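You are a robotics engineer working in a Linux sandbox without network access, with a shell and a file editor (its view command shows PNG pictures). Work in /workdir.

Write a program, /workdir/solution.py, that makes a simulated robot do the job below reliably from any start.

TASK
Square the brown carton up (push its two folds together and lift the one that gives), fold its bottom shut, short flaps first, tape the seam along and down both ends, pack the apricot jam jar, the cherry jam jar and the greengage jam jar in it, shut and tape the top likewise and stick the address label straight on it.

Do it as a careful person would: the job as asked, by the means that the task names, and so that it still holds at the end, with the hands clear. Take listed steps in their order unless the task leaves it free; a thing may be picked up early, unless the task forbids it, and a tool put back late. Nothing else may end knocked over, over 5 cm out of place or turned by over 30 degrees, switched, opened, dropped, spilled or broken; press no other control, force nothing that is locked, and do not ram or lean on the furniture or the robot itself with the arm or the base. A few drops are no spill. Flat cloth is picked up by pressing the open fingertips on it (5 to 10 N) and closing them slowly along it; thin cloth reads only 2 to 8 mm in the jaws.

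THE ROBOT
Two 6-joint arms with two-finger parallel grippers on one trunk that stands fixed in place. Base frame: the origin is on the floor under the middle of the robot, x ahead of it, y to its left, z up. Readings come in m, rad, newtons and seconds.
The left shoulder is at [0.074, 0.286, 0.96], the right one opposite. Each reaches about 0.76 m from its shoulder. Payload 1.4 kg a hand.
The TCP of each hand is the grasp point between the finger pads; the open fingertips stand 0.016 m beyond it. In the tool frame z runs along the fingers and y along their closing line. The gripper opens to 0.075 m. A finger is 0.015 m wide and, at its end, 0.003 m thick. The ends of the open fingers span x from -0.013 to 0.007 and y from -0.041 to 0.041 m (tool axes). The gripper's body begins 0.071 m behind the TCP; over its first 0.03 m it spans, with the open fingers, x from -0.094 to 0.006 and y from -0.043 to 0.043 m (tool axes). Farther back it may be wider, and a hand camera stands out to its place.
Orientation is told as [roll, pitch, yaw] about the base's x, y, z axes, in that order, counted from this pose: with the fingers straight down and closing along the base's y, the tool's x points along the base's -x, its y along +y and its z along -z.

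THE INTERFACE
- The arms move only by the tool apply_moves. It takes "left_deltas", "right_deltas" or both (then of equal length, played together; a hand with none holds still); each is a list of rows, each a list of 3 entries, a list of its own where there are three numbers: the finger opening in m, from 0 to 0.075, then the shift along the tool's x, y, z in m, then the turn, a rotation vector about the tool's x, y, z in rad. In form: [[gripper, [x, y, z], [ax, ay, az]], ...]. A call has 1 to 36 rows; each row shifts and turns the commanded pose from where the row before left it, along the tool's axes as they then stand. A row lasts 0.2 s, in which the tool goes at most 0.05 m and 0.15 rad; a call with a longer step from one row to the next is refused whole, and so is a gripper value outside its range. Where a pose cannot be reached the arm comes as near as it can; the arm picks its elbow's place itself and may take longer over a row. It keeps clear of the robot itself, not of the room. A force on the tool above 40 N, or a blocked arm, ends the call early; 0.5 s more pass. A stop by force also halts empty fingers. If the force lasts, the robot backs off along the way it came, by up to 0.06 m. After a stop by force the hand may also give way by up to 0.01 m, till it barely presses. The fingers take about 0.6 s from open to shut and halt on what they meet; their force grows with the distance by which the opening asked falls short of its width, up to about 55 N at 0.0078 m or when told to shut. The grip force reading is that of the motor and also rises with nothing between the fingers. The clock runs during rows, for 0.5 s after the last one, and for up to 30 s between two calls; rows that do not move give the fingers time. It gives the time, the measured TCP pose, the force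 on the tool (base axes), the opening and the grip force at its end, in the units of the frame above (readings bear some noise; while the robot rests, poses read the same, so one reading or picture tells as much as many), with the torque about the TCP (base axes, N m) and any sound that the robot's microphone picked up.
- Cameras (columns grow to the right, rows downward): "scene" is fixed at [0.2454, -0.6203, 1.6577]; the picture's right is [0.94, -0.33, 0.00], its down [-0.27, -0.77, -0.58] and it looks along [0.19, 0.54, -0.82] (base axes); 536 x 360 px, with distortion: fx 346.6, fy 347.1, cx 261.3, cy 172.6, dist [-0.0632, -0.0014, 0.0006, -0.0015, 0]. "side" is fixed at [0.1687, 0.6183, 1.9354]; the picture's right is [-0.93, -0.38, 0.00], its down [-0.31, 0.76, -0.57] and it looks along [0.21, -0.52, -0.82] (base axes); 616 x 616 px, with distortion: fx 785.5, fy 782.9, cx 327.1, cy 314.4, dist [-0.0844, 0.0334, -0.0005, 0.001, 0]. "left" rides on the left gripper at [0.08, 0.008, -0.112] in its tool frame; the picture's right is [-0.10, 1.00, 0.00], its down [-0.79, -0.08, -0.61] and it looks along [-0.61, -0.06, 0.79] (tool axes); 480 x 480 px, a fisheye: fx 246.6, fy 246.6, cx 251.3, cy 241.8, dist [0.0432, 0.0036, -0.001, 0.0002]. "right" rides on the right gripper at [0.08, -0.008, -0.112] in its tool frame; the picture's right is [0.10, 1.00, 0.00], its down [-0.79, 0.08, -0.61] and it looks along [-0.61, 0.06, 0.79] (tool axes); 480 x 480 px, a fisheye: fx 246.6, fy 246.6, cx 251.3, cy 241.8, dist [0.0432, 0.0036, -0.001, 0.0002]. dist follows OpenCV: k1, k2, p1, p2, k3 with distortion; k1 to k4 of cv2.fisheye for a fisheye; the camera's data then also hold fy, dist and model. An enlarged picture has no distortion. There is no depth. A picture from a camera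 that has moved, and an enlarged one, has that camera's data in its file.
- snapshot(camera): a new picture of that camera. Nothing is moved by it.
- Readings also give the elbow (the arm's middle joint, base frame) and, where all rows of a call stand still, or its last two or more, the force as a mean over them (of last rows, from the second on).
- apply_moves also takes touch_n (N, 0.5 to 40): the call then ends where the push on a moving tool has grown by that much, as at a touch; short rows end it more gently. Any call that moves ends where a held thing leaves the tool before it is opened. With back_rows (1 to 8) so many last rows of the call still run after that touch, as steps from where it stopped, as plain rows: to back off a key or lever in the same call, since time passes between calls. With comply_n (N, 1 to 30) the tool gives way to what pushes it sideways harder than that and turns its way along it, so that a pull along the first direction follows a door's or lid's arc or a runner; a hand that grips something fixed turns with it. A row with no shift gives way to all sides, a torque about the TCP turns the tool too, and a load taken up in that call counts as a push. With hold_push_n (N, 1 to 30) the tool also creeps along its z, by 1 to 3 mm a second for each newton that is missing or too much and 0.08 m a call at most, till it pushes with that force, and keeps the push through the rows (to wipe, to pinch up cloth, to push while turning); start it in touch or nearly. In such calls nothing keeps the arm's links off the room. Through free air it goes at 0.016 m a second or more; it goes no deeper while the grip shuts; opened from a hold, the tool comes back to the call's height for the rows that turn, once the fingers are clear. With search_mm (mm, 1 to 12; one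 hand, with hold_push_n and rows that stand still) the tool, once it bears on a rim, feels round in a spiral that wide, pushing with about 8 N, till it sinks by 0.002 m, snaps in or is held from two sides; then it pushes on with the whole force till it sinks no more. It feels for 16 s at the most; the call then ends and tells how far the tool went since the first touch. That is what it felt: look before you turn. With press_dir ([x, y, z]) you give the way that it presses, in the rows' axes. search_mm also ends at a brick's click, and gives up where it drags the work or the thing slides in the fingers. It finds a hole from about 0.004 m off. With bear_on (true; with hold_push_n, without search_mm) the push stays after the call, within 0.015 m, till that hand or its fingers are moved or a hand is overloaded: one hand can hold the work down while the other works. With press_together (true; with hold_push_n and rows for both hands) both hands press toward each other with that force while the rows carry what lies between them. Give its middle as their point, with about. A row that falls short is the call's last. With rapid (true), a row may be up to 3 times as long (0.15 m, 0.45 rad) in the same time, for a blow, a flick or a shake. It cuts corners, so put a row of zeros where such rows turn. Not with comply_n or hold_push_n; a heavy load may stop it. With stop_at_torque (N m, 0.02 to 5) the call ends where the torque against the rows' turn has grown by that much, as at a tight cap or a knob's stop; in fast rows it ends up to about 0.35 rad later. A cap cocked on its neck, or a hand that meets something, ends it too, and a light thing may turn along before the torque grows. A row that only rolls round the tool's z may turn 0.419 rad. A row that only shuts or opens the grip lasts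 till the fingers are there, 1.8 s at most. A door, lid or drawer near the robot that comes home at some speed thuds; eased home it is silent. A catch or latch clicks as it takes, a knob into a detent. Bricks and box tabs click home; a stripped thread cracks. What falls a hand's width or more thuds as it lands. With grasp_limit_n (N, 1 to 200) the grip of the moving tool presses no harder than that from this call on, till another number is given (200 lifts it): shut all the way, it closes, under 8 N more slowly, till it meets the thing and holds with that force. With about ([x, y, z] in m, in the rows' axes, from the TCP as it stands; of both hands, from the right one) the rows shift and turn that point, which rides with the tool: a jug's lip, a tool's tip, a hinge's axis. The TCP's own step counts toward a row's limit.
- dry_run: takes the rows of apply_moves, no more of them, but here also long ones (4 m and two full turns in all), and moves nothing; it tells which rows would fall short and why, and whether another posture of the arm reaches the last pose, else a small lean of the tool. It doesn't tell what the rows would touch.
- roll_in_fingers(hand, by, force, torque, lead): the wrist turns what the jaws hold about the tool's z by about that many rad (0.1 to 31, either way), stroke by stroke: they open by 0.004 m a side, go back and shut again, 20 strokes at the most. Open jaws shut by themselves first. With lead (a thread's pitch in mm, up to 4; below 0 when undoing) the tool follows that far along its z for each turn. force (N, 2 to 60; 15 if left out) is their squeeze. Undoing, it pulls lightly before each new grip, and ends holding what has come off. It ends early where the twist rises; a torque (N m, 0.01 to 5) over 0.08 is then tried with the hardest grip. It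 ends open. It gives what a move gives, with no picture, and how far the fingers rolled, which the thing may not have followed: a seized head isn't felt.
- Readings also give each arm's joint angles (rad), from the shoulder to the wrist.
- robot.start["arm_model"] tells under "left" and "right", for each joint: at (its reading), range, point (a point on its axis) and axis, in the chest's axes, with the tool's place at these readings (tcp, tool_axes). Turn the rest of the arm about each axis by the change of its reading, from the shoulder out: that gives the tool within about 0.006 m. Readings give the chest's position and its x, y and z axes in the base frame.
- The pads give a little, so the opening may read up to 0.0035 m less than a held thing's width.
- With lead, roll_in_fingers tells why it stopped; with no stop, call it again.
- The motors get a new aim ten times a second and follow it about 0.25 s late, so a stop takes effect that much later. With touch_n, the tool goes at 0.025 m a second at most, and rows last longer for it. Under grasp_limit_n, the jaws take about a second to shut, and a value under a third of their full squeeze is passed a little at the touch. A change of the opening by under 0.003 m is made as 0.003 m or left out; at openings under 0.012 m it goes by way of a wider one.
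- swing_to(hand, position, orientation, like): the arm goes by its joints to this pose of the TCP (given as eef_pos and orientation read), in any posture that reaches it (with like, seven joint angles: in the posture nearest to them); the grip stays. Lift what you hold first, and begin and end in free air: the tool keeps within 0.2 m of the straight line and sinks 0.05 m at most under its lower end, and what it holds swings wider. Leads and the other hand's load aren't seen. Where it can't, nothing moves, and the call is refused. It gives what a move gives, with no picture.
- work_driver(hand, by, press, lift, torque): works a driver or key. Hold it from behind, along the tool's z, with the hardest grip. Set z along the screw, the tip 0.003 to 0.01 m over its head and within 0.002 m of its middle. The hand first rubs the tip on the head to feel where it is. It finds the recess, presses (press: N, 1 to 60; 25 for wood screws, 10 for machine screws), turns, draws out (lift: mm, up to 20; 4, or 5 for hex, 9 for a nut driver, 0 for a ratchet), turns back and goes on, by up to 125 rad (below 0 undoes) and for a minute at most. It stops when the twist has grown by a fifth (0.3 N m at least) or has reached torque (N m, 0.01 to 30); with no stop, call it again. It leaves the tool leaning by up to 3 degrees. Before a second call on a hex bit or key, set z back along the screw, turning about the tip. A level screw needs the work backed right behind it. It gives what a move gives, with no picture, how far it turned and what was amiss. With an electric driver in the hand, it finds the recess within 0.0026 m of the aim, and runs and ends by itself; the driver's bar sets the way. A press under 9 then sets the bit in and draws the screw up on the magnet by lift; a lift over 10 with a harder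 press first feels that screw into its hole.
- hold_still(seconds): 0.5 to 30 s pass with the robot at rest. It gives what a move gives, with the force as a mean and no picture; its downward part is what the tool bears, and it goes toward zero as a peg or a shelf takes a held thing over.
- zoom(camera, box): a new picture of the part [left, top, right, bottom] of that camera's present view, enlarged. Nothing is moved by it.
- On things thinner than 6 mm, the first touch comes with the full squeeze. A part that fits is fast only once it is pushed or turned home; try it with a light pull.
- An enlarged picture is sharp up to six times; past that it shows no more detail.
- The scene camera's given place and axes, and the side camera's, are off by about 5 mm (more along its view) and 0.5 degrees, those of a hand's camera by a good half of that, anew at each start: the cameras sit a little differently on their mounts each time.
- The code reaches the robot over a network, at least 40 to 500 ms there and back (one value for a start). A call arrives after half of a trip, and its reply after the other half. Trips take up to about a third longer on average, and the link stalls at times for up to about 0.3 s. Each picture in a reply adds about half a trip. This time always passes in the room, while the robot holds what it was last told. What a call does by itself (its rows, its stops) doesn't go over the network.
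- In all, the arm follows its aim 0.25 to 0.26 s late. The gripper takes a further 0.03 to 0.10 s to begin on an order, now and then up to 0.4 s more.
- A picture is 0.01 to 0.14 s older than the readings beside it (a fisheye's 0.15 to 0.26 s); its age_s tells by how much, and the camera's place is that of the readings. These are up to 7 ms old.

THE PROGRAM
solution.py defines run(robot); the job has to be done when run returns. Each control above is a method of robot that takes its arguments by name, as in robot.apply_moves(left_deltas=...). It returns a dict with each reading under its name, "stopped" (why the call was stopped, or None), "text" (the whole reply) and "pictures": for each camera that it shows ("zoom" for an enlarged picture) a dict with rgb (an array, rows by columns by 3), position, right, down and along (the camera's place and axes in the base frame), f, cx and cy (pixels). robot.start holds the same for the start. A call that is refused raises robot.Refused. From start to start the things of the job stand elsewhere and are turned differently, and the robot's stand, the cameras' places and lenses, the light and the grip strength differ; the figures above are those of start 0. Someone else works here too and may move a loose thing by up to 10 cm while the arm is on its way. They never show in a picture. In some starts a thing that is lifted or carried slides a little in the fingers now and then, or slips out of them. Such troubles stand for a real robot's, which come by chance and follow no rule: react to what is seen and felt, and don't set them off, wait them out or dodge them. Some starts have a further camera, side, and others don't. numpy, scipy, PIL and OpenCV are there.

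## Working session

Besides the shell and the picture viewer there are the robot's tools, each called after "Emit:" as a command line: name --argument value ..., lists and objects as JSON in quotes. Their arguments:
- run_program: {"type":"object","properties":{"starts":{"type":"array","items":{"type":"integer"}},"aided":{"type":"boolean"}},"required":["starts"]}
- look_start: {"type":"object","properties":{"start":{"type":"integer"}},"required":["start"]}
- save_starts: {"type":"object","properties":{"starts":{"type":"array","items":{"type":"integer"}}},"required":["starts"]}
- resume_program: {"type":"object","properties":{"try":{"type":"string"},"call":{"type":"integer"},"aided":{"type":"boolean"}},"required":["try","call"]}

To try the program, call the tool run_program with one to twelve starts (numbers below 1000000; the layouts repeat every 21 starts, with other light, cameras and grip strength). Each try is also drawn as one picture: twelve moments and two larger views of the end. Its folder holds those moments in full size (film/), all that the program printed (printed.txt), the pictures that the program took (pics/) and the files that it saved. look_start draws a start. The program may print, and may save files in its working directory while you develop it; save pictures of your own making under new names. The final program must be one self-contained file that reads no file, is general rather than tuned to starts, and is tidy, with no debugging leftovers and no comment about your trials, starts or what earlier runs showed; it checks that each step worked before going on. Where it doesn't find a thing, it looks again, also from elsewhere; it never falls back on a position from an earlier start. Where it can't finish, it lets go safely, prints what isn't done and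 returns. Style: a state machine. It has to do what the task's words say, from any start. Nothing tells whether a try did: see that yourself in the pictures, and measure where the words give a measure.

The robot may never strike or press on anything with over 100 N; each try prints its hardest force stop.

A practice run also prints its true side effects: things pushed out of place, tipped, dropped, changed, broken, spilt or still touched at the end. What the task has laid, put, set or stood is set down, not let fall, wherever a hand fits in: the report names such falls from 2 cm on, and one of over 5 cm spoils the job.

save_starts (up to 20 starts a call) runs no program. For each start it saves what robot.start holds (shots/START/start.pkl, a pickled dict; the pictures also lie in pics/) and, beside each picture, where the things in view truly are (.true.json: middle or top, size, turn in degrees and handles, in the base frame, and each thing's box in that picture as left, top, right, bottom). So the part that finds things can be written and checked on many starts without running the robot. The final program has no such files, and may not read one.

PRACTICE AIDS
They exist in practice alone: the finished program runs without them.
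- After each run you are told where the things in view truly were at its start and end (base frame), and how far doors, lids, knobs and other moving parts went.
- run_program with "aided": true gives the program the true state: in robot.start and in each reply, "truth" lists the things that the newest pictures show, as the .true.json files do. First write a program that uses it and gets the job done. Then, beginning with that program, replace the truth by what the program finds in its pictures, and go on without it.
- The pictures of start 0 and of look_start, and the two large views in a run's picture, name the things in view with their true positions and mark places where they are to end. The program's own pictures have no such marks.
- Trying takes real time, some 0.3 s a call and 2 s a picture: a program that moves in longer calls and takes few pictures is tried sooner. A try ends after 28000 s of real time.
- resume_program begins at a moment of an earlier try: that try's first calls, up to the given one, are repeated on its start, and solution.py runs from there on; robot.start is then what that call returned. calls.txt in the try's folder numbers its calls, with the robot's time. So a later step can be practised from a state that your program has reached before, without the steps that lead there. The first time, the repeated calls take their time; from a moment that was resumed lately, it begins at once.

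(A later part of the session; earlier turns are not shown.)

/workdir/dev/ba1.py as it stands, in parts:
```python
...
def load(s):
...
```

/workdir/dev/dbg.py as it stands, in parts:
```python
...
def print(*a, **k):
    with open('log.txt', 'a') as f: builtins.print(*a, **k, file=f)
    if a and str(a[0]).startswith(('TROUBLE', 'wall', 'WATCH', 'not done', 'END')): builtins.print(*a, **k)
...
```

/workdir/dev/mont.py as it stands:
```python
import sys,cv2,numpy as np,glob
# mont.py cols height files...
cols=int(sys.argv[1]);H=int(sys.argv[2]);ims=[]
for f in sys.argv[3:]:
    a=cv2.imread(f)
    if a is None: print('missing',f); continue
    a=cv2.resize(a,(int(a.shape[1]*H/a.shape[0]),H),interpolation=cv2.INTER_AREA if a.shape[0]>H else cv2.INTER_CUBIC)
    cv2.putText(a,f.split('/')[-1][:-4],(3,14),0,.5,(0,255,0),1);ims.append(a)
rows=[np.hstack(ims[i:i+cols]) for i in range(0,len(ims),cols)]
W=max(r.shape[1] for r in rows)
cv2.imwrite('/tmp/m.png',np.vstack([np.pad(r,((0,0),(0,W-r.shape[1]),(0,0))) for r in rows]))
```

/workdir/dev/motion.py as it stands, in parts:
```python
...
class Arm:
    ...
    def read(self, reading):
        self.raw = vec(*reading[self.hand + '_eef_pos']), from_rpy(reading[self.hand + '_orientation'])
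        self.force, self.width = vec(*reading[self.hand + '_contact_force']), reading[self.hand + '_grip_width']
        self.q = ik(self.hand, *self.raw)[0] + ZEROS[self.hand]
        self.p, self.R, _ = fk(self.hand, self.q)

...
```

```bash
cd /workdir; for s in 1 3; do echo "#### $s"; sed -n '/mark square/,$p' runs/092_start$s/log.txt | grep -v '^\(16\|32\|48\) [0-9.]* [lr] p' | sed 's/ bw=[-0-9]*//; s/ rw=[-0-9]*//; s/ m [-0-9.]*$//' | cut -c1-170 | grep -v '^roll' | head -120; done
```

```text
#### 1
== mark square call 58 t=99.7
   hang bbf=0 btf=-1 fbf=-1 ftf=1 lbf=1 ltf=-1 lw=5 rbf=-0 [0.431, 0.213, 0.997] -70.0 tilt 65
   door bbf=-12 btf=-1 fbf=-1 ftf=-0 lbf=1 ltf=-3 lw=135 rbf=-0 [0.451, -0.054, 0.945] -68.0 tilt 52
   sprung bbf=-10 btf=-1 fbf=-1 ftf=1 lbf=1 ltf=-3 lw=99 rbf=-0 [0.387, 0.013, 0.925] -68.0 tilt 55
== mark stand call 67 t=129.7
down r p [0.448 0.037 1.   ] err [10.  1. 17.] deg [ 1.  -4.1 -0.1] F [-1.2 -1.7  0.8] w 0.0026
   tilt 0.29 bbf=-5 btf=-1 fbf=-1 ftf=7 lbf=1 ltf=-3 lw=76 rbf=-0 [0.388, 0.007, 0.92] -30.0 tilt 65
   eased bbf=-8 btf=-1 fbf=-1 ftf=4 lbf=1 ltf=-3 lw=74 rbf=-0 [0.396, 0.023, 0.921] -29.0 tilt 70
   stands bbf=-8 lbf=1 ltf=-3 lw=74 [0.434, 0.094, 0.906] -31.0 tilt 90
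== mark fold_short call 75 t=150.0
box [0.4512 0.0837 0.906 ] -31.000000000000007 74.5
    bbf=-8 fbf=-0 ftf=3 lbf=14 ltf=-3 lw=90 rbf=12 rtf=1 [0.445, 0.085, 0.906] -31.0 tilt 90
    bbf=-8 fbf=-0 ftf=3 lbf=29 ltf=-3 lw=90 rbf=20 rtf=1 [0.445, 0.084, 0.906] -32.0 tilt 90
    bbf=-8 fbf=-0 ftf=1 lbf=50 ltf=-3 lw=92 rbf=29 rtf=1 [0.442, 0.09, 0.906] -32.0 tilt 90
    bbf=-8 fbf=-0 ftf=1 lbf=51 ltf=-3 lw=92 rbf=33 rtf=1 [0.442, 0.09, 0.906] -32.0 tilt 90
in l p [0.388 0.079 0.898] err [-1.  3. -5.] deg [0.3 0.8 1.2] F [-0.6  1.9  6.3] w 0.0132
in r p [0.484 0.058 0.898] err [ 0. -3. -4.] deg [-0.5  0.3 -0.3] F [-0.8 -0.9  3.8] w 0.0746
    bbf=-8 fbf=-0 ftf=2 lbf=100 ltf=-3 lw=90 rbf=101 rtf=1 [0.439, 0.089, 0.906] -31.0 tilt 90
held l p [0.321 0.115 0.974] err [ 1. -2. 11.] deg [-1.5 -2.1 -0.3] F [-0.6 -1.7  0.2] w 0.0135
held r p [0.485 0.057 0.887] err [  1.  -3. -14.] deg [-1.2  0.3 -0.6] F [1.6 0.1 5.7] w 0.0746
    bbf=-8 btf=-1 fbf=-0 ftf=2 lbf=84 lw=90 rbf=112 rtf=1 [0.438, 0.09, 0.906] -31.0 tilt 90
== mark fold_long call 90 t=177.5
lean 1.2
box [0.4384 0.0897 0.906 ] -31.000000000000007 89.6
shut l p [0.41  0.196 0.944] err [-1.  2. -8.] deg [0.1 1.8 1.2] F [-3.1  1.8  0.5] w 0.0026
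    bbf=-1 btf=-1 fbf=-0 ftf=4 lbf=84 lw=89 rbf=115 rtf=1 [0.435, 0.087, 0.906] -31.0 tilt 90
36 l p [0.398 0.182 0.937] err [-0. 10. -9.] deg [-1.   2.   3.1] F [0.8 0.8 6.8] w 0.0026
    bbf=34 btf=2 fbf=-0 ftf=2 lbf=82 lw=88 rbf=122 rtf=1 [0.433, 0.094, 0.906] -29.0 tilt 90
72 l p [0.387 0.163 0.918] err [-3.  5. -6.] deg [-1.   0.7  0.9] F [2.3 1.5 5. ] w 0.0026
    bbf=72 btf=0 fbf=-0 ftf=6 lbf=88 ltf=-3 lw=87 rbf=89 [0.425, 0.085, 0.907] -31.0 tilt 90
44 l p [0.407 0.094 0.946] err [ 1. -2.  4.] deg [-0.6 -0.4  0. ] F [-0.2 -0.5 -2. ] w 0.0026
    bbf=41 btf=0 fbf=-0 ftf=2 lbf=83 ltf=-3 lw=87 rbf=88 [0.439, 0.007, 0.913] -32.0 tilt 86
   let go bbf=37 btf=1 fbf=-0 ftf=2 lbf=82 ltf=-3 lw=87 rbf=88 [0.445, 0.013, 0.906] -31.0 tilt 90
lean 1.2
box [0.4479 0.0112 0.906 ] -31.000000000000007 87.4
shut l p [ 0.345 -0.013  0.953] err [1. 0. 1.] deg [-0.2  0.   0.3] F [-1.7  0.6 -0.2] w 0.0026
    bbf=37 btf=1 fbf=-1 ftf=2 lbf=82 ltf=-3 lw=87 rbf=88 [0.444, 0.011, 0.906] -31.0 tilt 90
36 l p [0.359 0.011 0.945] err [ 3.  3. -0.] deg [ 2.1 -2.2  0.4] F [-0.2 -0.2  7.4] w 0.0026
    bbf=27 btf=3 fbf=31 ftf=2 lbf=84 ltf=-3 lw=90 rbf=85 [0.448, 0.016, 0.907] -31.0 tilt 90
72 l p [0.366 0.025 0.923] err [ 1.  3. -1.] deg [ 0.9 -0.9  0.8] F [ 0.2 -1.4  3.6] w 0.0026
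    bbf=31 btf=2 fbf=71 ftf=3 lbf=88 ltf=-3 lw=90 rbf=89 [0.447, 0.015, 0.908] -31.0 tilt 90
44 l p [0.359 0.014 0.945] err [0. 2. 3.] deg [-0.5 -0.4  0.6] F [-0.4  0.9 -0.6] w 0.0026
    bbf=31 btf=0 fbf=42 ftf=3 lbf=86 ltf=-3 lw=90 rbf=86 [0.445, 0.014, 0.908] -31.0 tilt 91
   let go bbf=31 btf=0 fbf=37 ftf=3 lbf=86 ltf=-3 lw=90 rbf=86 [0.444, 0.011, 0.906] -31.0 tilt 90
== mark fetch_gun call 123 t=249.7
gun 0.8301593661308289 [ 0.6655 -0.1875  0.794 ] -90.0 coarse [ 0.661 -0.189  0.765]
shut r p [ 0.668 -0.19   0.78 ] err [ 3. -2. 15.] deg [-0.2 -1.   0.4] F [-0.8  0.   3.1] w 0.0218
== mark aim_gun call 132 t=267.6
box [0.4441 0.0109 0.906 ] -31.000000000000007 89.9
== mark tape call 144 t=284.0
[146] stopped in row 6 (left hand): the held thing left the tool; the commanded pose is now the measured one []
hold l p [0.366 0.05  0.942] err [0. 0. 0.] deg [0. 0. 0.] F [-1.8  0.   0.4] w 0.0403
    bbf=31 fbf=41 ftf=2 lbf=86 ltf=-3 lw=90 rbf=87 [0.459, 0.028, 0.906] -38.0 tilt 90
TROUBLE tape 170 the gun lays no tape
wall 614 s
#### 3
== mark square call 72 t=128.4
   hang bbf=0 btf=-1 fbf=-1 ftf=1 lbf=1 ltf=-1 lw=5 rbf=0 [0.437, 0.175, 0.998] -69.0 tilt 65
   door bbf=-11 btf=-1 fbf=-1 ftf=2 lbf=3 ltf=-14 lw=134 rbf=0 [0.47, -0.061, 0.947] -65.0 tilt 50
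   sprung bbf=-8 btf=-1 fbf=-1 ftf=2 lbf=1 ltf=-14 lw=88 rbf=0 [0.384, 0.01, 0.938] -67.0 tilt 55
== mark stand call 81 t=158.1
down r p [0.451 0.011 0.999] err [10. -3. 19.] deg [ 1.5 -4.2 -0.1] F [-2.  -1.5  0.1] w 0.0027
   tilt 0.26 bbf=-5 btf=-1 fbf=-1 ftf=8 lbf=1 ltf=-14 lw=71 rbf=0 [0.393, -0.014, 0.925] -28.0 tilt 67
   eased bbf=-5 btf=-1 fbf=-1 ftf=5 lbf=1 ltf=-14 lw=70 rbf=0 [0.391, 0.01, 0.919] -28.0 tilt 73
   stands bbf=-5 lbf=1 ltf=-14 lw=70 [0.423, 0.071, 0.906] -29.0 tilt 90
== mark fold_short call 89 t=178.4
box [0.4457 0.0584 0.906 ] -29.000000000000004 69.8
    bbf=-5 fbf=-1 ftf=4 lbf=11 ltf=-14 lw=95 rbf=12 rtf=0 [0.449, 0.057, 0.906] -30.0 tilt 90
    bbf=-5 fbf=-1 ftf=3 lbf=26 ltf=-14 lw=95 rbf=19 rtf=0 [0.45, 0.056, 0.906] -30.0 tilt 90
    bbf=-5 fbf=-2 ftf=2 lbf=41 ltf=-14 lw=95 rbf=39 rtf=0 [0.45, 0.057, 0.906] -30.0 tilt 90
in l p [0.384 0.052 0.899] err [ 0.  4. -3.] deg [0.1 0.3 0.7] F [-1.7  2.   7.1] w 0.0135
in r p [0.484 0.038 0.902] err [5. 2. 1.] deg [-0.  -0.7  0.2] F [-0.4 -2.   2.8] w 0.0747
    bbf=-8 btf=-1 fbf=-2 ftf=6 lbf=101 ltf=-14 lw=90 rbf=98 [0.44, 0.058, 0.906] -30.0 tilt 90
held l p [0.317 0.089 0.97 ] err [3. 2. 8.] deg [-0.3 -1.5  0.5] F [0.1 0.6 0.7] w 0.0138
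held r p [0.483 0.038 0.897] err [ 4.  2. -4.] deg [-0.4 -0.3  0.1] F [-0.5 -2.7  4. ] w 0.0744
    bbf=-8 btf=-1 fbf=-2 ftf=6 lbf=94 lw=90 rbf=103 rtf=0 [0.44, 0.058, 0.906] -30.0 tilt 90
== mark fold_long call 103 t=205.0
lean 1.25
box [0.4399 0.0581 0.906 ] -29.999999999999993 90.1
shut l p [0.412 0.165 0.946] err [ 1.  4. -6.] deg [0.2 1.1 0.7] F [-2.3  2.4  0.1] w 0.0027
    bbf=-0 btf=-1 fbf=-1 ftf=5 lbf=92 lw=90 rbf=104 rtf=0 [0.439, 0.058, 0.906] -30.0 tilt 90
36 l p [0.403 0.152 0.94 ] err [ 5. 12. -5.] deg [-5.9  2.2  5.5] F [-0.8  7.5 11.3] w 0.0039
    bbf=28 btf=2 fbf=-2 ftf=3 lbf=78 lw=87 rbf=108 rtf=0 [0.438, 0.066, 0.906] -27.0 tilt 90
72 l p [0.392 0.13  0.92 ] err [ 2.  5. -4.] deg [-0.8  0.7  1. ] F [1.  0.  3.5] w 0.0027
    bbf=72 btf=2 fbf=-2 ftf=6 lbf=88 ltf=-14 lw=87 rbf=89 [0.433, 0.058, 0.907] -29.0 tilt 90
44 l p [0.407 0.069 0.942] err [1. 1. 1.] deg [-0.5 -0.   0.5] F [1.1 0.  0.2] w 0.0027
    bbf=42 btf=1 fbf=-2 ftf=3 lbf=84 ltf=-14 lw=87 rbf=88 [0.443, -0.013, 0.91] -30.0 tilt 88
   let go bbf=37 btf=1 fbf=-1 ftf=3 lbf=82 ltf=-14 lw=87 rbf=88 [0.446, -0.008, 0.906] -30.0 tilt 90
lean 1.25
box [ 0.4489 -0.0097  0.906 ] -29.999999999999993 87.4
shut l p [ 0.344 -0.036  0.949] err [-1. -0. -3.] deg [ 0.4  0.4 -0.4] F [-0.9  0.8  0.6] w 0.0024
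    bbf=37 btf=1 fbf=-1 ftf=3 lbf=82 ltf=-14 lw=87 rbf=88 [0.447, -0.009, 0.906] -30.0 tilt 90
36 l p [ 0.358 -0.013  0.944] err [ 1.  1. -1.] deg [ 2.8 -2.5 -0.4] F [-1.3 -0.7  7.3] w 0.0027
    bbf=28 btf=4 fbf=30 ftf=3 lbf=84 ltf=-14 lw=90 rbf=84 [0.453, -0.001, 0.909] -30.0 tilt 91
72 l p [0.361 0.    0.922] err [-4.  0. -2.] deg [ 0.8 -0.2 -0.6] F [ 0.7 -1.3  4. ] w 0.0027
    bbf=30 btf=3 fbf=71 ftf=3 lbf=89 ltf=-14 lw=89 rbf=88 [0.447, -0.003, 0.907] -30.0 tilt 90
44 l p [ 0.359 -0.01   0.942] err [-0.  0.  0.] deg [-0.   0.4  0.2] F [-0.1 -0.9 -0.4] w 0.0024
    bbf=30 btf=1 fbf=42 ftf=3 lbf=87 ltf=-14 lw=89 rbf=86 [0.451, -0.002, 0.907] -30.0 tilt 91
   let go bbf=30 btf=1 fbf=38 ftf=3 lbf=86 ltf=-14 lw=90 rbf=85 [0.45, -0.004, 0.906] -30.0 tilt 90
== mark fetch_gun call 135 t=275.1
gun 0.7311819791793823 [ 0.6085 -0.2415  0.794 ] -92.0 coarse [ 0.607 -0.237  0.765]
shut r p [ 0.612 -0.241  0.773] err [4. 0. 8.] deg [ 0.3 -1.1 -0.2] F [-3.5 -0.4  3.2] w 0.0219
== mark aim_gun call 144 t=292.5
box [ 0.4506 -0.0043  0.906 ] -29.999999999999993 89.5
== mark tape call 156 t=309.1
hold l p [0.378 0.038 0.909] err [-5.  3. -5.] deg [ 0.5  1.3 -0.3] F [-1.6  0.3 23.1] w 0.0393
    bbf=90 btf=1 fbf=90 ftf=4 lbf=90 ltf=-14 lw=90 rbf=90 [0.449, -0.005, 0.906] -30.0 tilt 90
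steady l p [0.463 0.057 0.913] err [-2.  6. -1.] deg [1.3 0.1 0.9] F [-0.3  1.1 15.3] w 0.0504
    bbf=90 btf=0 fbf=90 lbf=90 ltf=-14 lw=90 rbf=90 [0.449, -0.006, 0.906] -30.0 tilt 90
left the carton 
== mark return_gun call 188 t=369.6
laid r p [ 0.606 -0.241  0.773] err [-2.  0.  8.] deg [ 0.2 -0.   1.4] F [-1.   1.   2.7] w 0.0219
== mark tip_over call 194 t=387.0
box [ 0.4492 -0.0061  0.906 ] -29.999999999999993 89.8
ready l p [0.429 0.112 0.88 ] err [-2.  0.  0.] deg [0.1 0.4 0.1] F [ 0.5  0.  -0.4] w 0.075
ready r p [ 0.339 -0.048  0.881] err [2. 1. 1.] deg [ 0.6 -0.5 -0. ] F [-0.3  1.2  0. ] w 0.0747
squeezed l p [0.418 0.097 0.876] err [-3.  1. -4.] deg [-0.2  1.3  0.5] F [ 6.2  7.3 -0.5] w 0.075
squeezed r p [ 0.347 -0.033  0.881] err [0. 0. 1.] deg [ 0.5 -0.7 -0. ] F [-4.9 -8.3  0.2] w 0.075
z 0.19 l p [0.444 0.083 0.932] err [ 1. -0.  2.] deg [-0.7 -0.1  0.5] F [ 0.6  7.4 -1. ] w 0.075
z 0.19 r p [ 0.374 -0.048  0.935] err [ 5. -2.  5.] deg [ 0.5 -1.9 -0.8] F [-3.8 -6.5 -1.5] w 0.075
    bbf=90 btf=0 fbf=90 ftf=4 lbf=90 ltf=-14 lw=90 rbf=90 [0.482, -0.025, 0.93] -30.0 tilt 90
z 0.225 l p [0.469 0.065 0.966] err [-2.  0.  1.] deg [0.2 0.8 0.2] F [ 0.6  5.9 -0.6] w 0.075
z 0.225 r p [ 0.4   -0.067  0.965] err [ 4. -2. -0.] deg [-0.1 -1.6 -0.6] F [-5.  -6.6 -1.4] w 0.075
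    bbf=90 btf=0 fbf=90 ftf=4 lbf=90 ltf=-14 lw=90 rbf=90 [0.504, -0.04, 0.935] -29.0 tilt 90
z 0.245 l p [0.488 0.055 0.982] err [ 0.  0. -3.] deg [0.8 0.6 0.4] F [ 0.3  5.5 -1.2] w 0.075
z 0.245 r p [ 0.418 -0.077  0.984] err [ 5. -2. -1.] deg [ 0.2 -1.8 -0.1] F [-4.9 -5.6 -1.9] w 0.075
    bbf=90 btf=0 fbf=90 ftf=4 lbf=90 ltf=-14 lw=90 rbf=90 [0.474, -0.022, 0.898] -7.0 tilt 90
z 0.215 l p [0.515 0.038 0.954] err [-3.  0. -1.] deg [0.5 1.  0.1] F [-1.6  6.1 -2.4] w 0.075
z 0.215 r p [ 0.445 -0.094  0.955] err [ 2. -2. -0.] deg [ 0.  -1.3  0. ] F [-5.1 -5.3 -1.7] w 0.075
    bbf=90 btf=0 fbf=90 ftf=4 lbf=90 ltf=-14 lw=90 rbf=90 [0.513, -0.046, 0.875] -28.0 tilt 90
z 0.175 l p [0.553 0.017 0.924] err [ 0. -1.  9.] deg [-0.7 -0.3 -0.1] F [0.5 6.1 0.2] w 0.075
z 0.175 r p [ 0.48  -0.113  0.918] err [ 2. -0.  3.] deg [ 0.7 -1.9  0.1] F [-5.3 -5.5  0.3] w 0.075
    bbf=90 btf=0 fbf=90 ftf=4 lbf=90 ltf=-14 lw=90 rbf=90 [0.528, -0.053, 0.849] 147.0 tilt 90
== mark turn_over call 212 t=419.2
tipped [ 0.526 -0.057  0.849] -31.572849541247223
shut l p [ 0.376 -0.055  0.874] err [ 1. -6.  9.] deg [-1.5 -1.1 -1. ] F [-0.5  0.   0.7] w 0.0024
    btf=0 fbf=90 ftf=3 lbf=90 ltf=-14 lw=90 rbf=90 rtf=1 [0.525, -0.056, 0.849] 62.0 tilt 90
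edge l p [ 0.402 -0.076  0.92 ] err [ 10. -15.  10.] deg [-3.8 -2.  -0.2] F [-0.7  0.9  1.3] w 0.0024
    btf=0 fbf=90 ftf=2 lbf=90 ltf=-14 lw=90 rbf=90 rtf=1 [0.453, -0.02, 0.782] 150.0 tilt 90
z 0.157 l p [ 0.424 -0.085  0.896] err [ 10. -11.  -1.] deg [-2.5 -1.2 -0.2] F [-0.2 -0.4  2.1] w 0.0033
    btf=0 fbf=90 ftf=1 lbf=90 ltf=-14 lw=90 rbf=90 rtf=1 [0.443, -0.011, 0.758] 150.0 tilt 90
z 0.136 l p [ 0.429 -0.087  0.883] err [-2. -3.  7.] deg [-1.   0.5 -0.2] F [-1.   1.   8.2] w 0.0033
    btf=0 fbf=90 ftf=1 lbf=90 ltf=-14 lw=90 rbf=90 rtf=1 [0.435, -0.005, 0.748] 150.0 tilt 90
== mark pack call 228 t=451.1
box [ 0.4348 -0.0049  0.748 ] -29.999999999999993 89.8
shut r p [ 0.346 -0.299  0.792] err [ 0. -2. -2.] deg [-0.3  0.2 -0.2] F [0.2 0.2 2.7] w 0.0507
over r p [ 0.464 -0.019  0.986] err [0. 3. 1.] deg [ 0.3 -0.4  0.1] F [-1.3 -0.9 -1.8] w 0.0507
in r p [ 0.495 -0.036  0.816] err [2. 3. 1.] deg [-0.5 -0.4  0.1] F [-0.5  0.7 -0.7] w 0.0507
    bbf=90 btf=0 fbf=90 ftf=1 lbf=90 ltf=-14 lw=90 rbf=90 rtf=1 [0.435, -0.005, 0.748] 150.0 tilt 90
down r p [ 0.496 -0.032  0.791] err [3. 6. 1.] deg [ 0.5 -0.2  0.2] F [-1.2  0.5 -1.4] w 0.0507
[0.494, -0.032, 0.781] 1
[0.495, -0.031, 0.777] 0
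== mark pack call 249 t=495.7
box [ 0.4348 -0.0049  0.748 ] -29.999999999999993 89.8
shut r p [ 0.35  -0.405  0.792] err [ 2.  2. -2.] deg [ 0.3 -0.2  0.1] F [-0.6 -0.6  3.2] w 0.051
over r p [ 0.435 -0.004  0.986] err [-1.  2.  1.] deg [ 0.3 -0.3  0.2] F [-1.6 -2.8 -2.6] w 0.051
in r p [0.442 0.002 0.817] err [5. 8. 2.] deg [ 0.7 -0.8 -0.2] F [-0.6  0.6 -1.1] w 0.051
    bbf=90 btf=-0 fbf=90 ftf=1 lbf=90 ltf=-14 lw=90 rbf=90 rtf=1 [0.435, -0.005, 0.748] 150.0 tilt 90
down r p [0.443 0.001 0.788] err [ 5.  7. -2.] deg [ 0.4 -0.5 -0.3] F [-0.2 -0.2 -1.4] w 0.051
[0.44, 0.001, 0.777] 1
[0.441, 0.002, 0.774] 0
== mark pack call 270 t=541.7
box [ 0.4348 -0.0049  0.748 ] -29.999999999999993 89.8
shut r p [ 0.434 -0.351  0.797] err [ 2. -0.  3.] deg [-0.2 -0.5 -0.1] F [ 0.3 -0.8  5.5] w 0.0489
over r p [0.407 0.013 0.989] err [-0.  2.  4.] deg [ 0.2 -0.7  0.5] F [-3.  -0.3 -3.6] w 0.0489
in r p [0.379 0.031 0.813] err [-0.  4. -2.] deg [-0.1 -0.1 -0. ] F [-1.4 -1.2 -1.8] w 0.0489
    bbf=90 btf=-0 fbf=90 ftf=1 lbf=90 lw=90 rbf=90 rtf=1 [0.435, -0.005, 0.748] 150.0 tilt 90
down r p [0.382 0.034 0.795] err [3. 7. 5.] deg [ 0.4 -0.7 -0. ] F [ 2.6 -1.   5.8] w 0.0489
[0.381, 0.032, 0.778] 1
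[0.381, 0.032, 0.777] 0
== mark fold_short call 291 t=581.8
box [ 0.4348 -0.0049  0.748 ] -29.999999999999993 89.8
    bbf=90 btf=-0 fbf=90 ftf=1 lbf=90 ltf=-14 lw=90 rtf=13 [0.435, -0.005, 0.748] 150.0 tilt 90
    bbf=90 btf=-0 fbf=90 ftf=1 lbf=90 ltf=-14 lw=90 rtf=13 [0.447, -0.011, 0.748] 150.0 tilt 90
    bbf=90 btf=-0 fbf=90 ftf=1 lbf=90 ltf=-14 lw=90 rtf=17 [0.447, -0.011, 0.748] 150.0 tilt 90
[304] stopped in row 12 (left hand): the held thing left the tool; the commanded pose is now the measured one []
```

```bash
cd /workdir; cat > /tmp/pry.py <<'E'
import re,glob,os
for d in sorted(glob.glob('runs/09[12]_start*')):
    f=d+'/log.txt' if os.path.exists(d+'/log.txt') else d+'/printed.txt'
    L=open(f).read().split('\n'); cur=None
    for l in L:
        if l.startswith('== mark square'): 
            print(d[5:],' | '.join(cur),'OK'); break
        if l.startswith('down r'):
            if cur: print(d[5:],' | '.join(cur),'fail')
            cur=['z%s'%re.search(r'p \[(.*?)\]',l).group(1).split()[2]]; k=0
        elif cur is not None and l.startswith('hover r'):
            cur.append('h%s e%s'%(re.search(r'p \[(.*?)\]',l).group(1).split()[2], ','.join(re.search(r'err \[(.*?)\]',l).group(1).replace('.','').split())))
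        elif cur is not None and l.startswith('in r') and k<2:
            cur.append('%s F%s'%(re.search(r'p \[(.*?)\]',l).group(1).split()[2], ','.join('%.0f'%float(x) for x in re.search(r'F \[(.*?)\]',l).group(1).split())))
        elif cur is not None and 'in flap' in l and k<3:
            m=re.search(r's (\S+) depth (\S+) off (\S+) tool \[(.*?)\]',l); k+=1
            cur.append('d%.0f o%.0f'%(float(m.group(2))*1e3,float(m.group(3))*1e3)+(' t'+m.group(4).split()[2] if k==1 else ''))
E
python3 /tmp/pry.py; cat dev/mk.sh; cat dev/kin.py | sed -n 40,133p
```

```text
091_start0 z0.744 | h0.74 e3,2,0 | 0.735 F-7,-1,6 | d7 o-16 t-0.59 | 0.745 F-2,0,-3 | d7 o-12 | d11 o-8 fail
091_start0 z0.744 | h0.741 e7,5,5 | 0.734 F-6,-2,6 | d6 o-17 t-0.58 | 0.745 F0,-1,-3 | d7 o-12 | d10 o-9 OK
091_start1 z0.748 | h0.743 e0,2,0 | 0.742 F-2,-1,1 | d8 o-9 t-0.59 | 0.75 F0,0,-3 | d7 o-7 | d10 o-4 OK
091_start10 z0.753 | h0.745 e-1,-3,-3 | 0.744 F-4,-2,2 | d-4 o-7 t-0.6 | 0.751 F-1,2,-2 | d-3 o-1 | d-1 o0 OK
091_start12 z0.753 | h0.745 e-3,-6,-3 | 0.745 F-3,-2,3 | d5 o-6 t-0.71 | 0.754 F-1,1,-2 | d4 o-4 | d2 o2 OK
091_start15 z0.749 | h0.744 e-0,0,1 | 0.741 F-5,-3,3 | d5 o-10 t-0.58 | 0.745 F-2,1,-1 | d5 o-9 | d9 o-5 OK
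091_start17 z0.756 | h0.75 e-1,-2,-1 | 0.746 F-4,-2,1 | d0 o-5 t-0.59 | 0.757 F-1,1,-3 | d-0 o2 | d1 o4 OK
091_start19 z0.755 | h0.75 e-0,-1,-0 | 0.745 F-3,-1,2 | d1 o-6 t-0.6 | 0.756 F-2,0,-2 | d0 o-0 | d2 o1 OK
091_start3 z0.749 | h0.743 e-1,-1,-1 | 0.741 F-5,-1,3 | d2 o-10 t-0.75 | 0.75 F-0,-0,-2 | d1 o-6 | d2 o-2 OK
091_start5 z0.749 | h0.744 e1,1,-0 | 0.741 F-4,-2,2 | d7 o-10 t-0.58 | 0.746 F1,1,-3 | d6 o-7 | d7 o-3 OK
091_start8 z0.751 | h0.745 e0,1,-1 | 0.742 F-3,-3,1 | d4 o-9 t-0.74 | 0.748 F-1,2,-2 | d3 o-4 | d4 o-1 OK
092_start0 z0.749 | h0.742 e-4,-5,-2 | 0.743 F-2,1,2 | d6 o-8 t-0.58 | 0.763 F1,-0,-1 | d10 o12 | d24 o76 fail
092_start0 z0.747 | h0.737 e-2,-1,-2 | 0.776 F0,0,0 | d-8 o25 t-0.58 fail
092_start0 z0.749 | h0.746 e-1,-2,-1 | 0.746 F-5,-1,6 | d6 o-3 t-0.59 | 0.766 F1,0,-1 | d14 o15 | d29 o83 fail
092_start0 z0.748 | h0.74 e-7,-6,-3 | 0.741 F-2,-2,2 | d9 o-10 t-0.58 | 0.761 F1,0,-2 | d13 o10 | d28 o78 fail
092_start0 z0.748 | h0.737 e-1,0,0 | 0.774 F1,-0,0 | d-9 o23 t-0.58 fail
092_start1 z0.749 | h0.744 e1,3,-0 | 0.745 F-3,-1,1 | d5 o-6 t-0.58 | 0.761 F1,1,-1 | d9 o10 | d20 o72 fail
092_start1 z0.749 | h0.742 e1,0,1 | 0.741 F-3,-2,0 | d10 o-10 t-0.59 | 0.748 F-1,1,-3 | d9 o-7 | d10 o-2 OK
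092_start12 z0.749 | h0.744 e-1,-4,-1 | 0.74 F-4,-1,3 | d6 o-11 t-0.71 | 0.75 F-2,0,-2 | d4 o-6 | d5 o-2 OK
092_start17 z0.749 | h0.74 e-4,-4,-4 | 0.741 F-3,-3,3 | d-5 o-10 t-0.59 | 0.75 F-0,1,-2 | d-6 o-4 | d-1 o-5 OK
092_start19 z0.75 | h0.745 e1,2,0 | 0.741 F-3,-1,3 | d-3 o-10 t-0.59 | 0.751 F-0,-0,-3 | d-3 o-3 | d0 o-3 OK
092_start3 z0.75 | h0.743 e-3,-4,-2 | 0.74 F-2,0,2 | d2 o-11 t-0.74 | 0.753 F-0,0,-3 | d1 o-6 | d15 o70 fail
092_start3 z0.747 | h0.739 e1,5,0 | 0.774 F-1,0,3 | d-8 o23 t-0.7 fail
092_start3 z0.748 | h0.745 e-0,-1,-2 | 0.74 F-2,-1,0 | d3 o-11 t-0.71 | 0.753 F0,0,-2 | d3 o-7 | d3 o-4 OK
092_start5 z0.752 | h0.748 e1,1,1 | 0.743 F-3,-3,3 | d8 o-8 t-0.58 | 0.751 F-0,2,-3 | d8 o-4 | d9 o-1 OK
092_start8 z0.752 | h0.743 e-2,-9,-4 | 0.743 F-3,-3,1 | d4 o-8 t-0.74 | 0.749 F-1,3,-2 | d3 o-5 | d5 o-2 OK
#!/bin/bash
# usage: [RES=run/state_N.pkl] [FROM=state] [UNTIL=state] [DOG=s] ./mk.sh [extra files after dbg.py]
cd /workdir/dev; (cat kin.py motion.py shapes.py main.py $(ls see*.py 2>/dev/null) job?.py dbg.py "$@"; if [ -n "$RES" ]; then echo "STATE = '$(base64 -w0 /workdir/runs/$RES)'"; fi; [ -n "$FROM" ] && echo "FROM = '$FROM'"; [ -n "$UNTIL" ] && echo "UNTIL = '$UNTIL'"; sed "s/DOGTIME/${DOG:-600}/g" dog.py) > /workdir/solution.py; python3 -m py_compile /workdir/solution.py && echo ok; date
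    az = math.atan2(w[1], w[0])
    f, l = vec(math.cos(az), math.sin(az), 0), vec(-math.sin(az), math.cos(az), 0)
    z = R[:, 2]
    pitch = math.atan2(z @ f, z[2]) % (2 * math.pi)
    side = math.asin(np.clip(z @ l, -1, 1))
    a5 = -math.cos(pitch) * f + math.sin(pitch) * Z
    roll = math.atan2(np.cross(-a5, R[:, 0]) @ z, -a5 @ R[:, 0])
    r, h = w @ f - .02 - L4 * math.sin(pitch), w[2] - L4 * math.cos(pitch)
    d = math.hypot(r, h)
    c = (d * d - UP * UP - FORE * FORE) / (2 * UP * FORE)
    e = math.acos(np.clip(c, -1, 1))
    q2 = math.atan2(r, h) - math.atan2(FORE * math.sin(e), UP + FORE * math.cos(e))
    q3 = e + BEND
    q = vec(sg * az, q2, q3, pitch - q2 - q3, math.pi / 2 - sg * side, sg * roll)
    return q - ZEROS[hand], UP + FORE - d
HAND_BALLS = np.array([[-.08, -.029, -.086, .022], [-.08, .029, -.086, .022], [-.008, -.029, -.086, .022], [-.008, .029, -.086, .022],
                       [-.07, -.05, -.06, .026], [-.07, .05, -.06, .026], [.08, 0, -.112, .025], [-.044, 0, -.115, .034],
                       [-.044, 0, -.167, .036]])
def trunk_gap(p, R):
    balls = p + HAND_BALLS[:, :3] @ R.T
    chest = np.hypot(np.maximum(balls[:, 0] - .162, 0), np.maximum(balls[:, 2] - .852, 0))
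    post = np.hypot(np.maximum(np.hypot(balls[:, 0] - .06, np.abs(balls[:, 1]) - .3) - .057, 0), np.maximum(balls[:, 2] - .99, 0))
    return np.min(np.minimum(chest, post) - HAND_BALLS[:, 3])
def margin(hand, p, R):
    q, slack = ik(hand, p, R)
    return min(np.min(q - LO), np.min(HI - q), slack * 8, trunk_gap(p, R) * 8)
ARM_BALLS = np.array([
    [0, -7, 0, 5, 9], [0, -4, 34, -16, 21], [0, -4, -34, -16, 21], [0, -78, 45, -65, 19], [0, -78, -45, -65, 19], [0, -10, 36, -60, 27],
    [0, -10, -36, -60, 27], [0, -60, 0, -92, 37], [0, 86, 0, -122, 14], [0, 25, 0, -124, 12], [0, -44, 0, -161, 34],
    [1, 0, 0, -67, 48], [1, 16, 0, -36, 30], [1, -51, 0, -33, 33], [1, 20, 0, 5, 22], [1, -71, 0, -1, 33],
    [2, 0, 0, 0, 46], [2, -7, 0, -66, 43], [2, -4, 0, -121, 34], [2, -5, 0, -189, 48], [2, 10, 0, -254, 57]])
def arm_gap(left, right):
    """The room between the two arms at these poses, the hands' room from each other left out."""
    link, centres = ARM_BALLS[:, 0], []
    for hand, (p, R) in ('left', left), ('right', right):
        _, elbow, knuckle, wrist = fk(hand, ik(hand, p, R)[0])[2]
        side = np.cross(Z, wrist - BASE[hand])
        origins = np.array([p, wrist, knuckle])
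        axes = np.array([R, frame(wrist - knuckle, y=side), frame(knuckle - elbow, y=side)])
        centres.append(origins[link] + np.einsum('nij,nj->ni', axes[link], ARM_BALLS[:, 1:4] / 1000))
    gaps = np.linalg.norm(centres[0][:, None] - centres[1], axis=2) - (ARM_BALLS[:, 4:] + ARM_BALLS[:, 4]) / 1000
    in_hand = np.arange(len(link)) < 10
    return gaps[~(in_hand[:, None] & in_hand)].min()
def fk(hand, q):
    sg, q = 1 if hand == 'right' else -1, q + ZEROS[hand]
    az = sg * q[0]
    f, l = vec(math.cos(az), math.sin(az), 0), vec(-math.sin(az), math.cos(az), 0)
    d = lambda a: math.sin(a) * f + math.cos(a) * Z
    sh = BASE[hand] + .02 * f
    el = sh + UP * d(q[1]); j4 = el + FORE * d(q[1] + q[2] - BEND)
    pitch = q[1] + q[2] + q[3]
    w = j4 + L4 * d(pitch)
    side = -sg * (q[4] - math.pi / 2)
    z = math.cos(side) * d(pitch) + math.sin(side) * l
    a5 = -math.cos(pitch) * f + math.sin(pitch) * Z
    R = frame(z, x=rotv(z * sg * q[5]) @ -a5)
    return w + L5 * z + OFF * R[:, 0], R, [sh, el, j4, w]
def twists(hand, q, point):
    """How a point that rides with the tool moves, and how the tool turns, with each joint."""
    p, R, _ = fk(hand, q)
    moved = [fk(hand, q + step)[:2] for step in np.eye(6) * 1e-4]
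    return np.column_stack([np.r_[p2 + R2 @ R.T @ (point - p) - point, logr(R2 @ R.T)] for p2, R2 in moved]) / 1e-4


def fisheye(angle, k):
    square = angle * angle
    return angle * (1 + square * (k[0] + square * (k[1] + square * (k[2] + square * k[3]))))


def project(picture, points):
    """The pixels at which these points show."""
    x, y, z = np.moveaxis((points - picture['position']) @ picture['axes'], -1, 0)
    k = picture['dist']
    if picture.get('model') == 'fisheye':
        r = np.hypot(x, y) + 1e-12
        scale = fisheye(np.arctan2(r, z), k) / r
        u, v = x * scale, y * scale
    else:
        u, v = np.clip(x / z, -1.5, 1.5), np.clip(y / z, -1.5, 1.5)
        r2 = u * u + v * v
        scale = 1 + r2 * (k[0] + r2 * (k[1] + r2 * k[4]))
        u, v = u * scale + 2 * k[2] * u * v + k[3] * (r2 + 2 * u * u), v * scale + k[2] * (r2 + 2 * v * v) + 2 * k[3] * u * v
    return np.stack([picture['cx'] + picture['f'] * u, picture['cy'] + picture['fy'] * v], -1)


def rays_of(picture, pixels):
    """The ways in which these pixels look, in the camera's axes."""
    flat = (pixels - [picture['cx'], picture['cy']]) / [picture['f'], picture['fy']]
    if picture.get('model') == 'fisheye':
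        r, angles = np.hypot(*flat.T) + 1e-9, np.linspace(0, 1.6, 400)
        angle = np.interp(r, fisheye(angles, picture['dist']), angles)
        return np.column_stack([flat * (np.sin(angle) / r)[:, None], np.cos(angle)])
    rays = np.column_stack([cv2.undistortPoints(flat[:, None], np.eye(3), picture['dist'])[:, 0], np.ones(len(flat))])
    return rays / np.linalg.norm(rays, axis=1, keepdims=True)
```

```bash
cd /workdir; python3 dev/mont.py 3 420 runs/092_start3/q0*square_left.jpg runs/092_start19/q0*square_left.jpg runs/092_start8/q0*square_left.jpg; ls runs/092_start3/film runs/092_start19/film; python3 - <<'E'
import pickle,glob,numpy as np
for s in (3,19,1,8,12,17,5):
    f=sorted(glob.glob(f'runs/092_start{s}/q*square_left.pkl'))[-1]
    p,tr,h,TT=pickle.load(open(f,'rb'))
    print(s,[(k,TT[k]['centre']) for k in TT if k in('jam board','left top flap','front top flap','label feeder') or 'jar' in k], np.round(h['right'][0],3))
E
```

```text
runs/092_start19/film:
00_0s.png
01_15s.png
02_36s.png
03_45s.png
04_61s.png
05_80s.png
06_93s.png
07_112s.png
08_131s.png
09_154s.png
10_182s.png
11_195s.png

runs/092_start3/film:
00_0s.png
01_24s.png
02_55s.png
03_84s.png
04_127s.png
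05_167s.png
06_229s.png
07_275s.png
08_383s.png
09_451s.png
10_596s.png
11_622s.png
3 [('apricot jam jar', [0.346, -0.297, 0.782]), ('cherry jam jar', [0.348, -0.407, 0.782]), ('greengage jam jar', [0.432, -0.351, 0.782]), ('jam board', [0.387, -0.351, 0.746]), ('label feeder', [0.372, 0.285, 0.777]), ('left top flap', [0.4, 0.152, 0.852]), ('front top flap', [0.387, 0.031, 0.791])] [0.418 0.016 1.043]
19 [('apricot jam jar', [0.346, -0.369, 0.782]), ('cherry jam jar', [0.338, -0.479, 0.782]), ('greengage jam jar', [0.427, -0.43, 0.782]), ('label feeder', [0.363, 0.245, 0.777]), ('jam board', [0.382, -0.427, 0.746]), ('left top flap', [0.445, 0.123, 0.861]), ('front top flap', [0.475, -0.021, 0.79])] [0.422 0.019 1.041]
1 [('apricot jam jar', [0.5, -0.219, 0.782]), ('cherry jam jar', [0.39, -0.214, 0.782]), ('greengage jam jar', [0.441, -0.302, 0.782]), ('jam board', [0.443, -0.257, 0.746]), ('label feeder', [0.435, 0.342, 0.777]), ('front top flap', [0.395, 0.024, 0.776]), ('left top flap', [0.406, 0.156, 0.828])] [0.417 0.047 1.032]
8 [('apricot jam jar', [0.41, -0.33, 0.782]), ('cherry jam jar', [0.4, -0.221, 0.782]), ('greengage jam jar', [0.32, -0.283, 0.782]), ('jam board', [0.365, -0.279, 0.746]), ('left top flap', [0.384, 0.128, 0.819]), ('front top flap', [0.359, 0.006, 0.78]), ('label feeder', [0.425, 0.423, 0.777])] [0.414 0.026 1.026]
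12 [('apricot jam jar', [0.46, -0.424, 0.782]), ('cherry jam jar', [0.53, -0.339, 0.782]), ('greengage jam jar', [0.429, -0.328, 0.782]), ('label feeder', [0.411, 0.29, 0.777]), ('jam board', [0.464, -0.356, 0.746]), ('front top flap', [0.447, -0.103, 0.808]), ('left top flap', [0.392, 0.114, 0.816])] [0.417 0.022 1.03 ]
17 [('apricot jam jar', [0.386, -0.253, 0.782]), ('cherry jam jar', [0.382, -0.362, 0.782]), ('greengage jam jar', [0.469, -0.311, 0.782]), ('jam board', [0.424, -0.309, 0.746]), ('label feeder', [0.409, 0.399, 0.777]), ('left top flap', [0.405, 0.118, 0.824]), ('front top flap', [0.38, -0.003, 0.784])] [0.417 0.02  1.03 ]
5 [('apricot jam jar', [0.476, -0.195, 0.782]), ('cherry jam jar', [0.397, -0.271, 0.782]), ('greengage jam jar', [0.495, -0.295, 0.782]), ('label feeder', [0.402, 0.396, 0.777]), ('jam board', [0.464, -0.262, 0.746]), ('left top flap', [0.394, 0.144, 0.821]), ('front top flap', [0.366, 0.023, 0.784])] [0.419 0.045 1.031]
```

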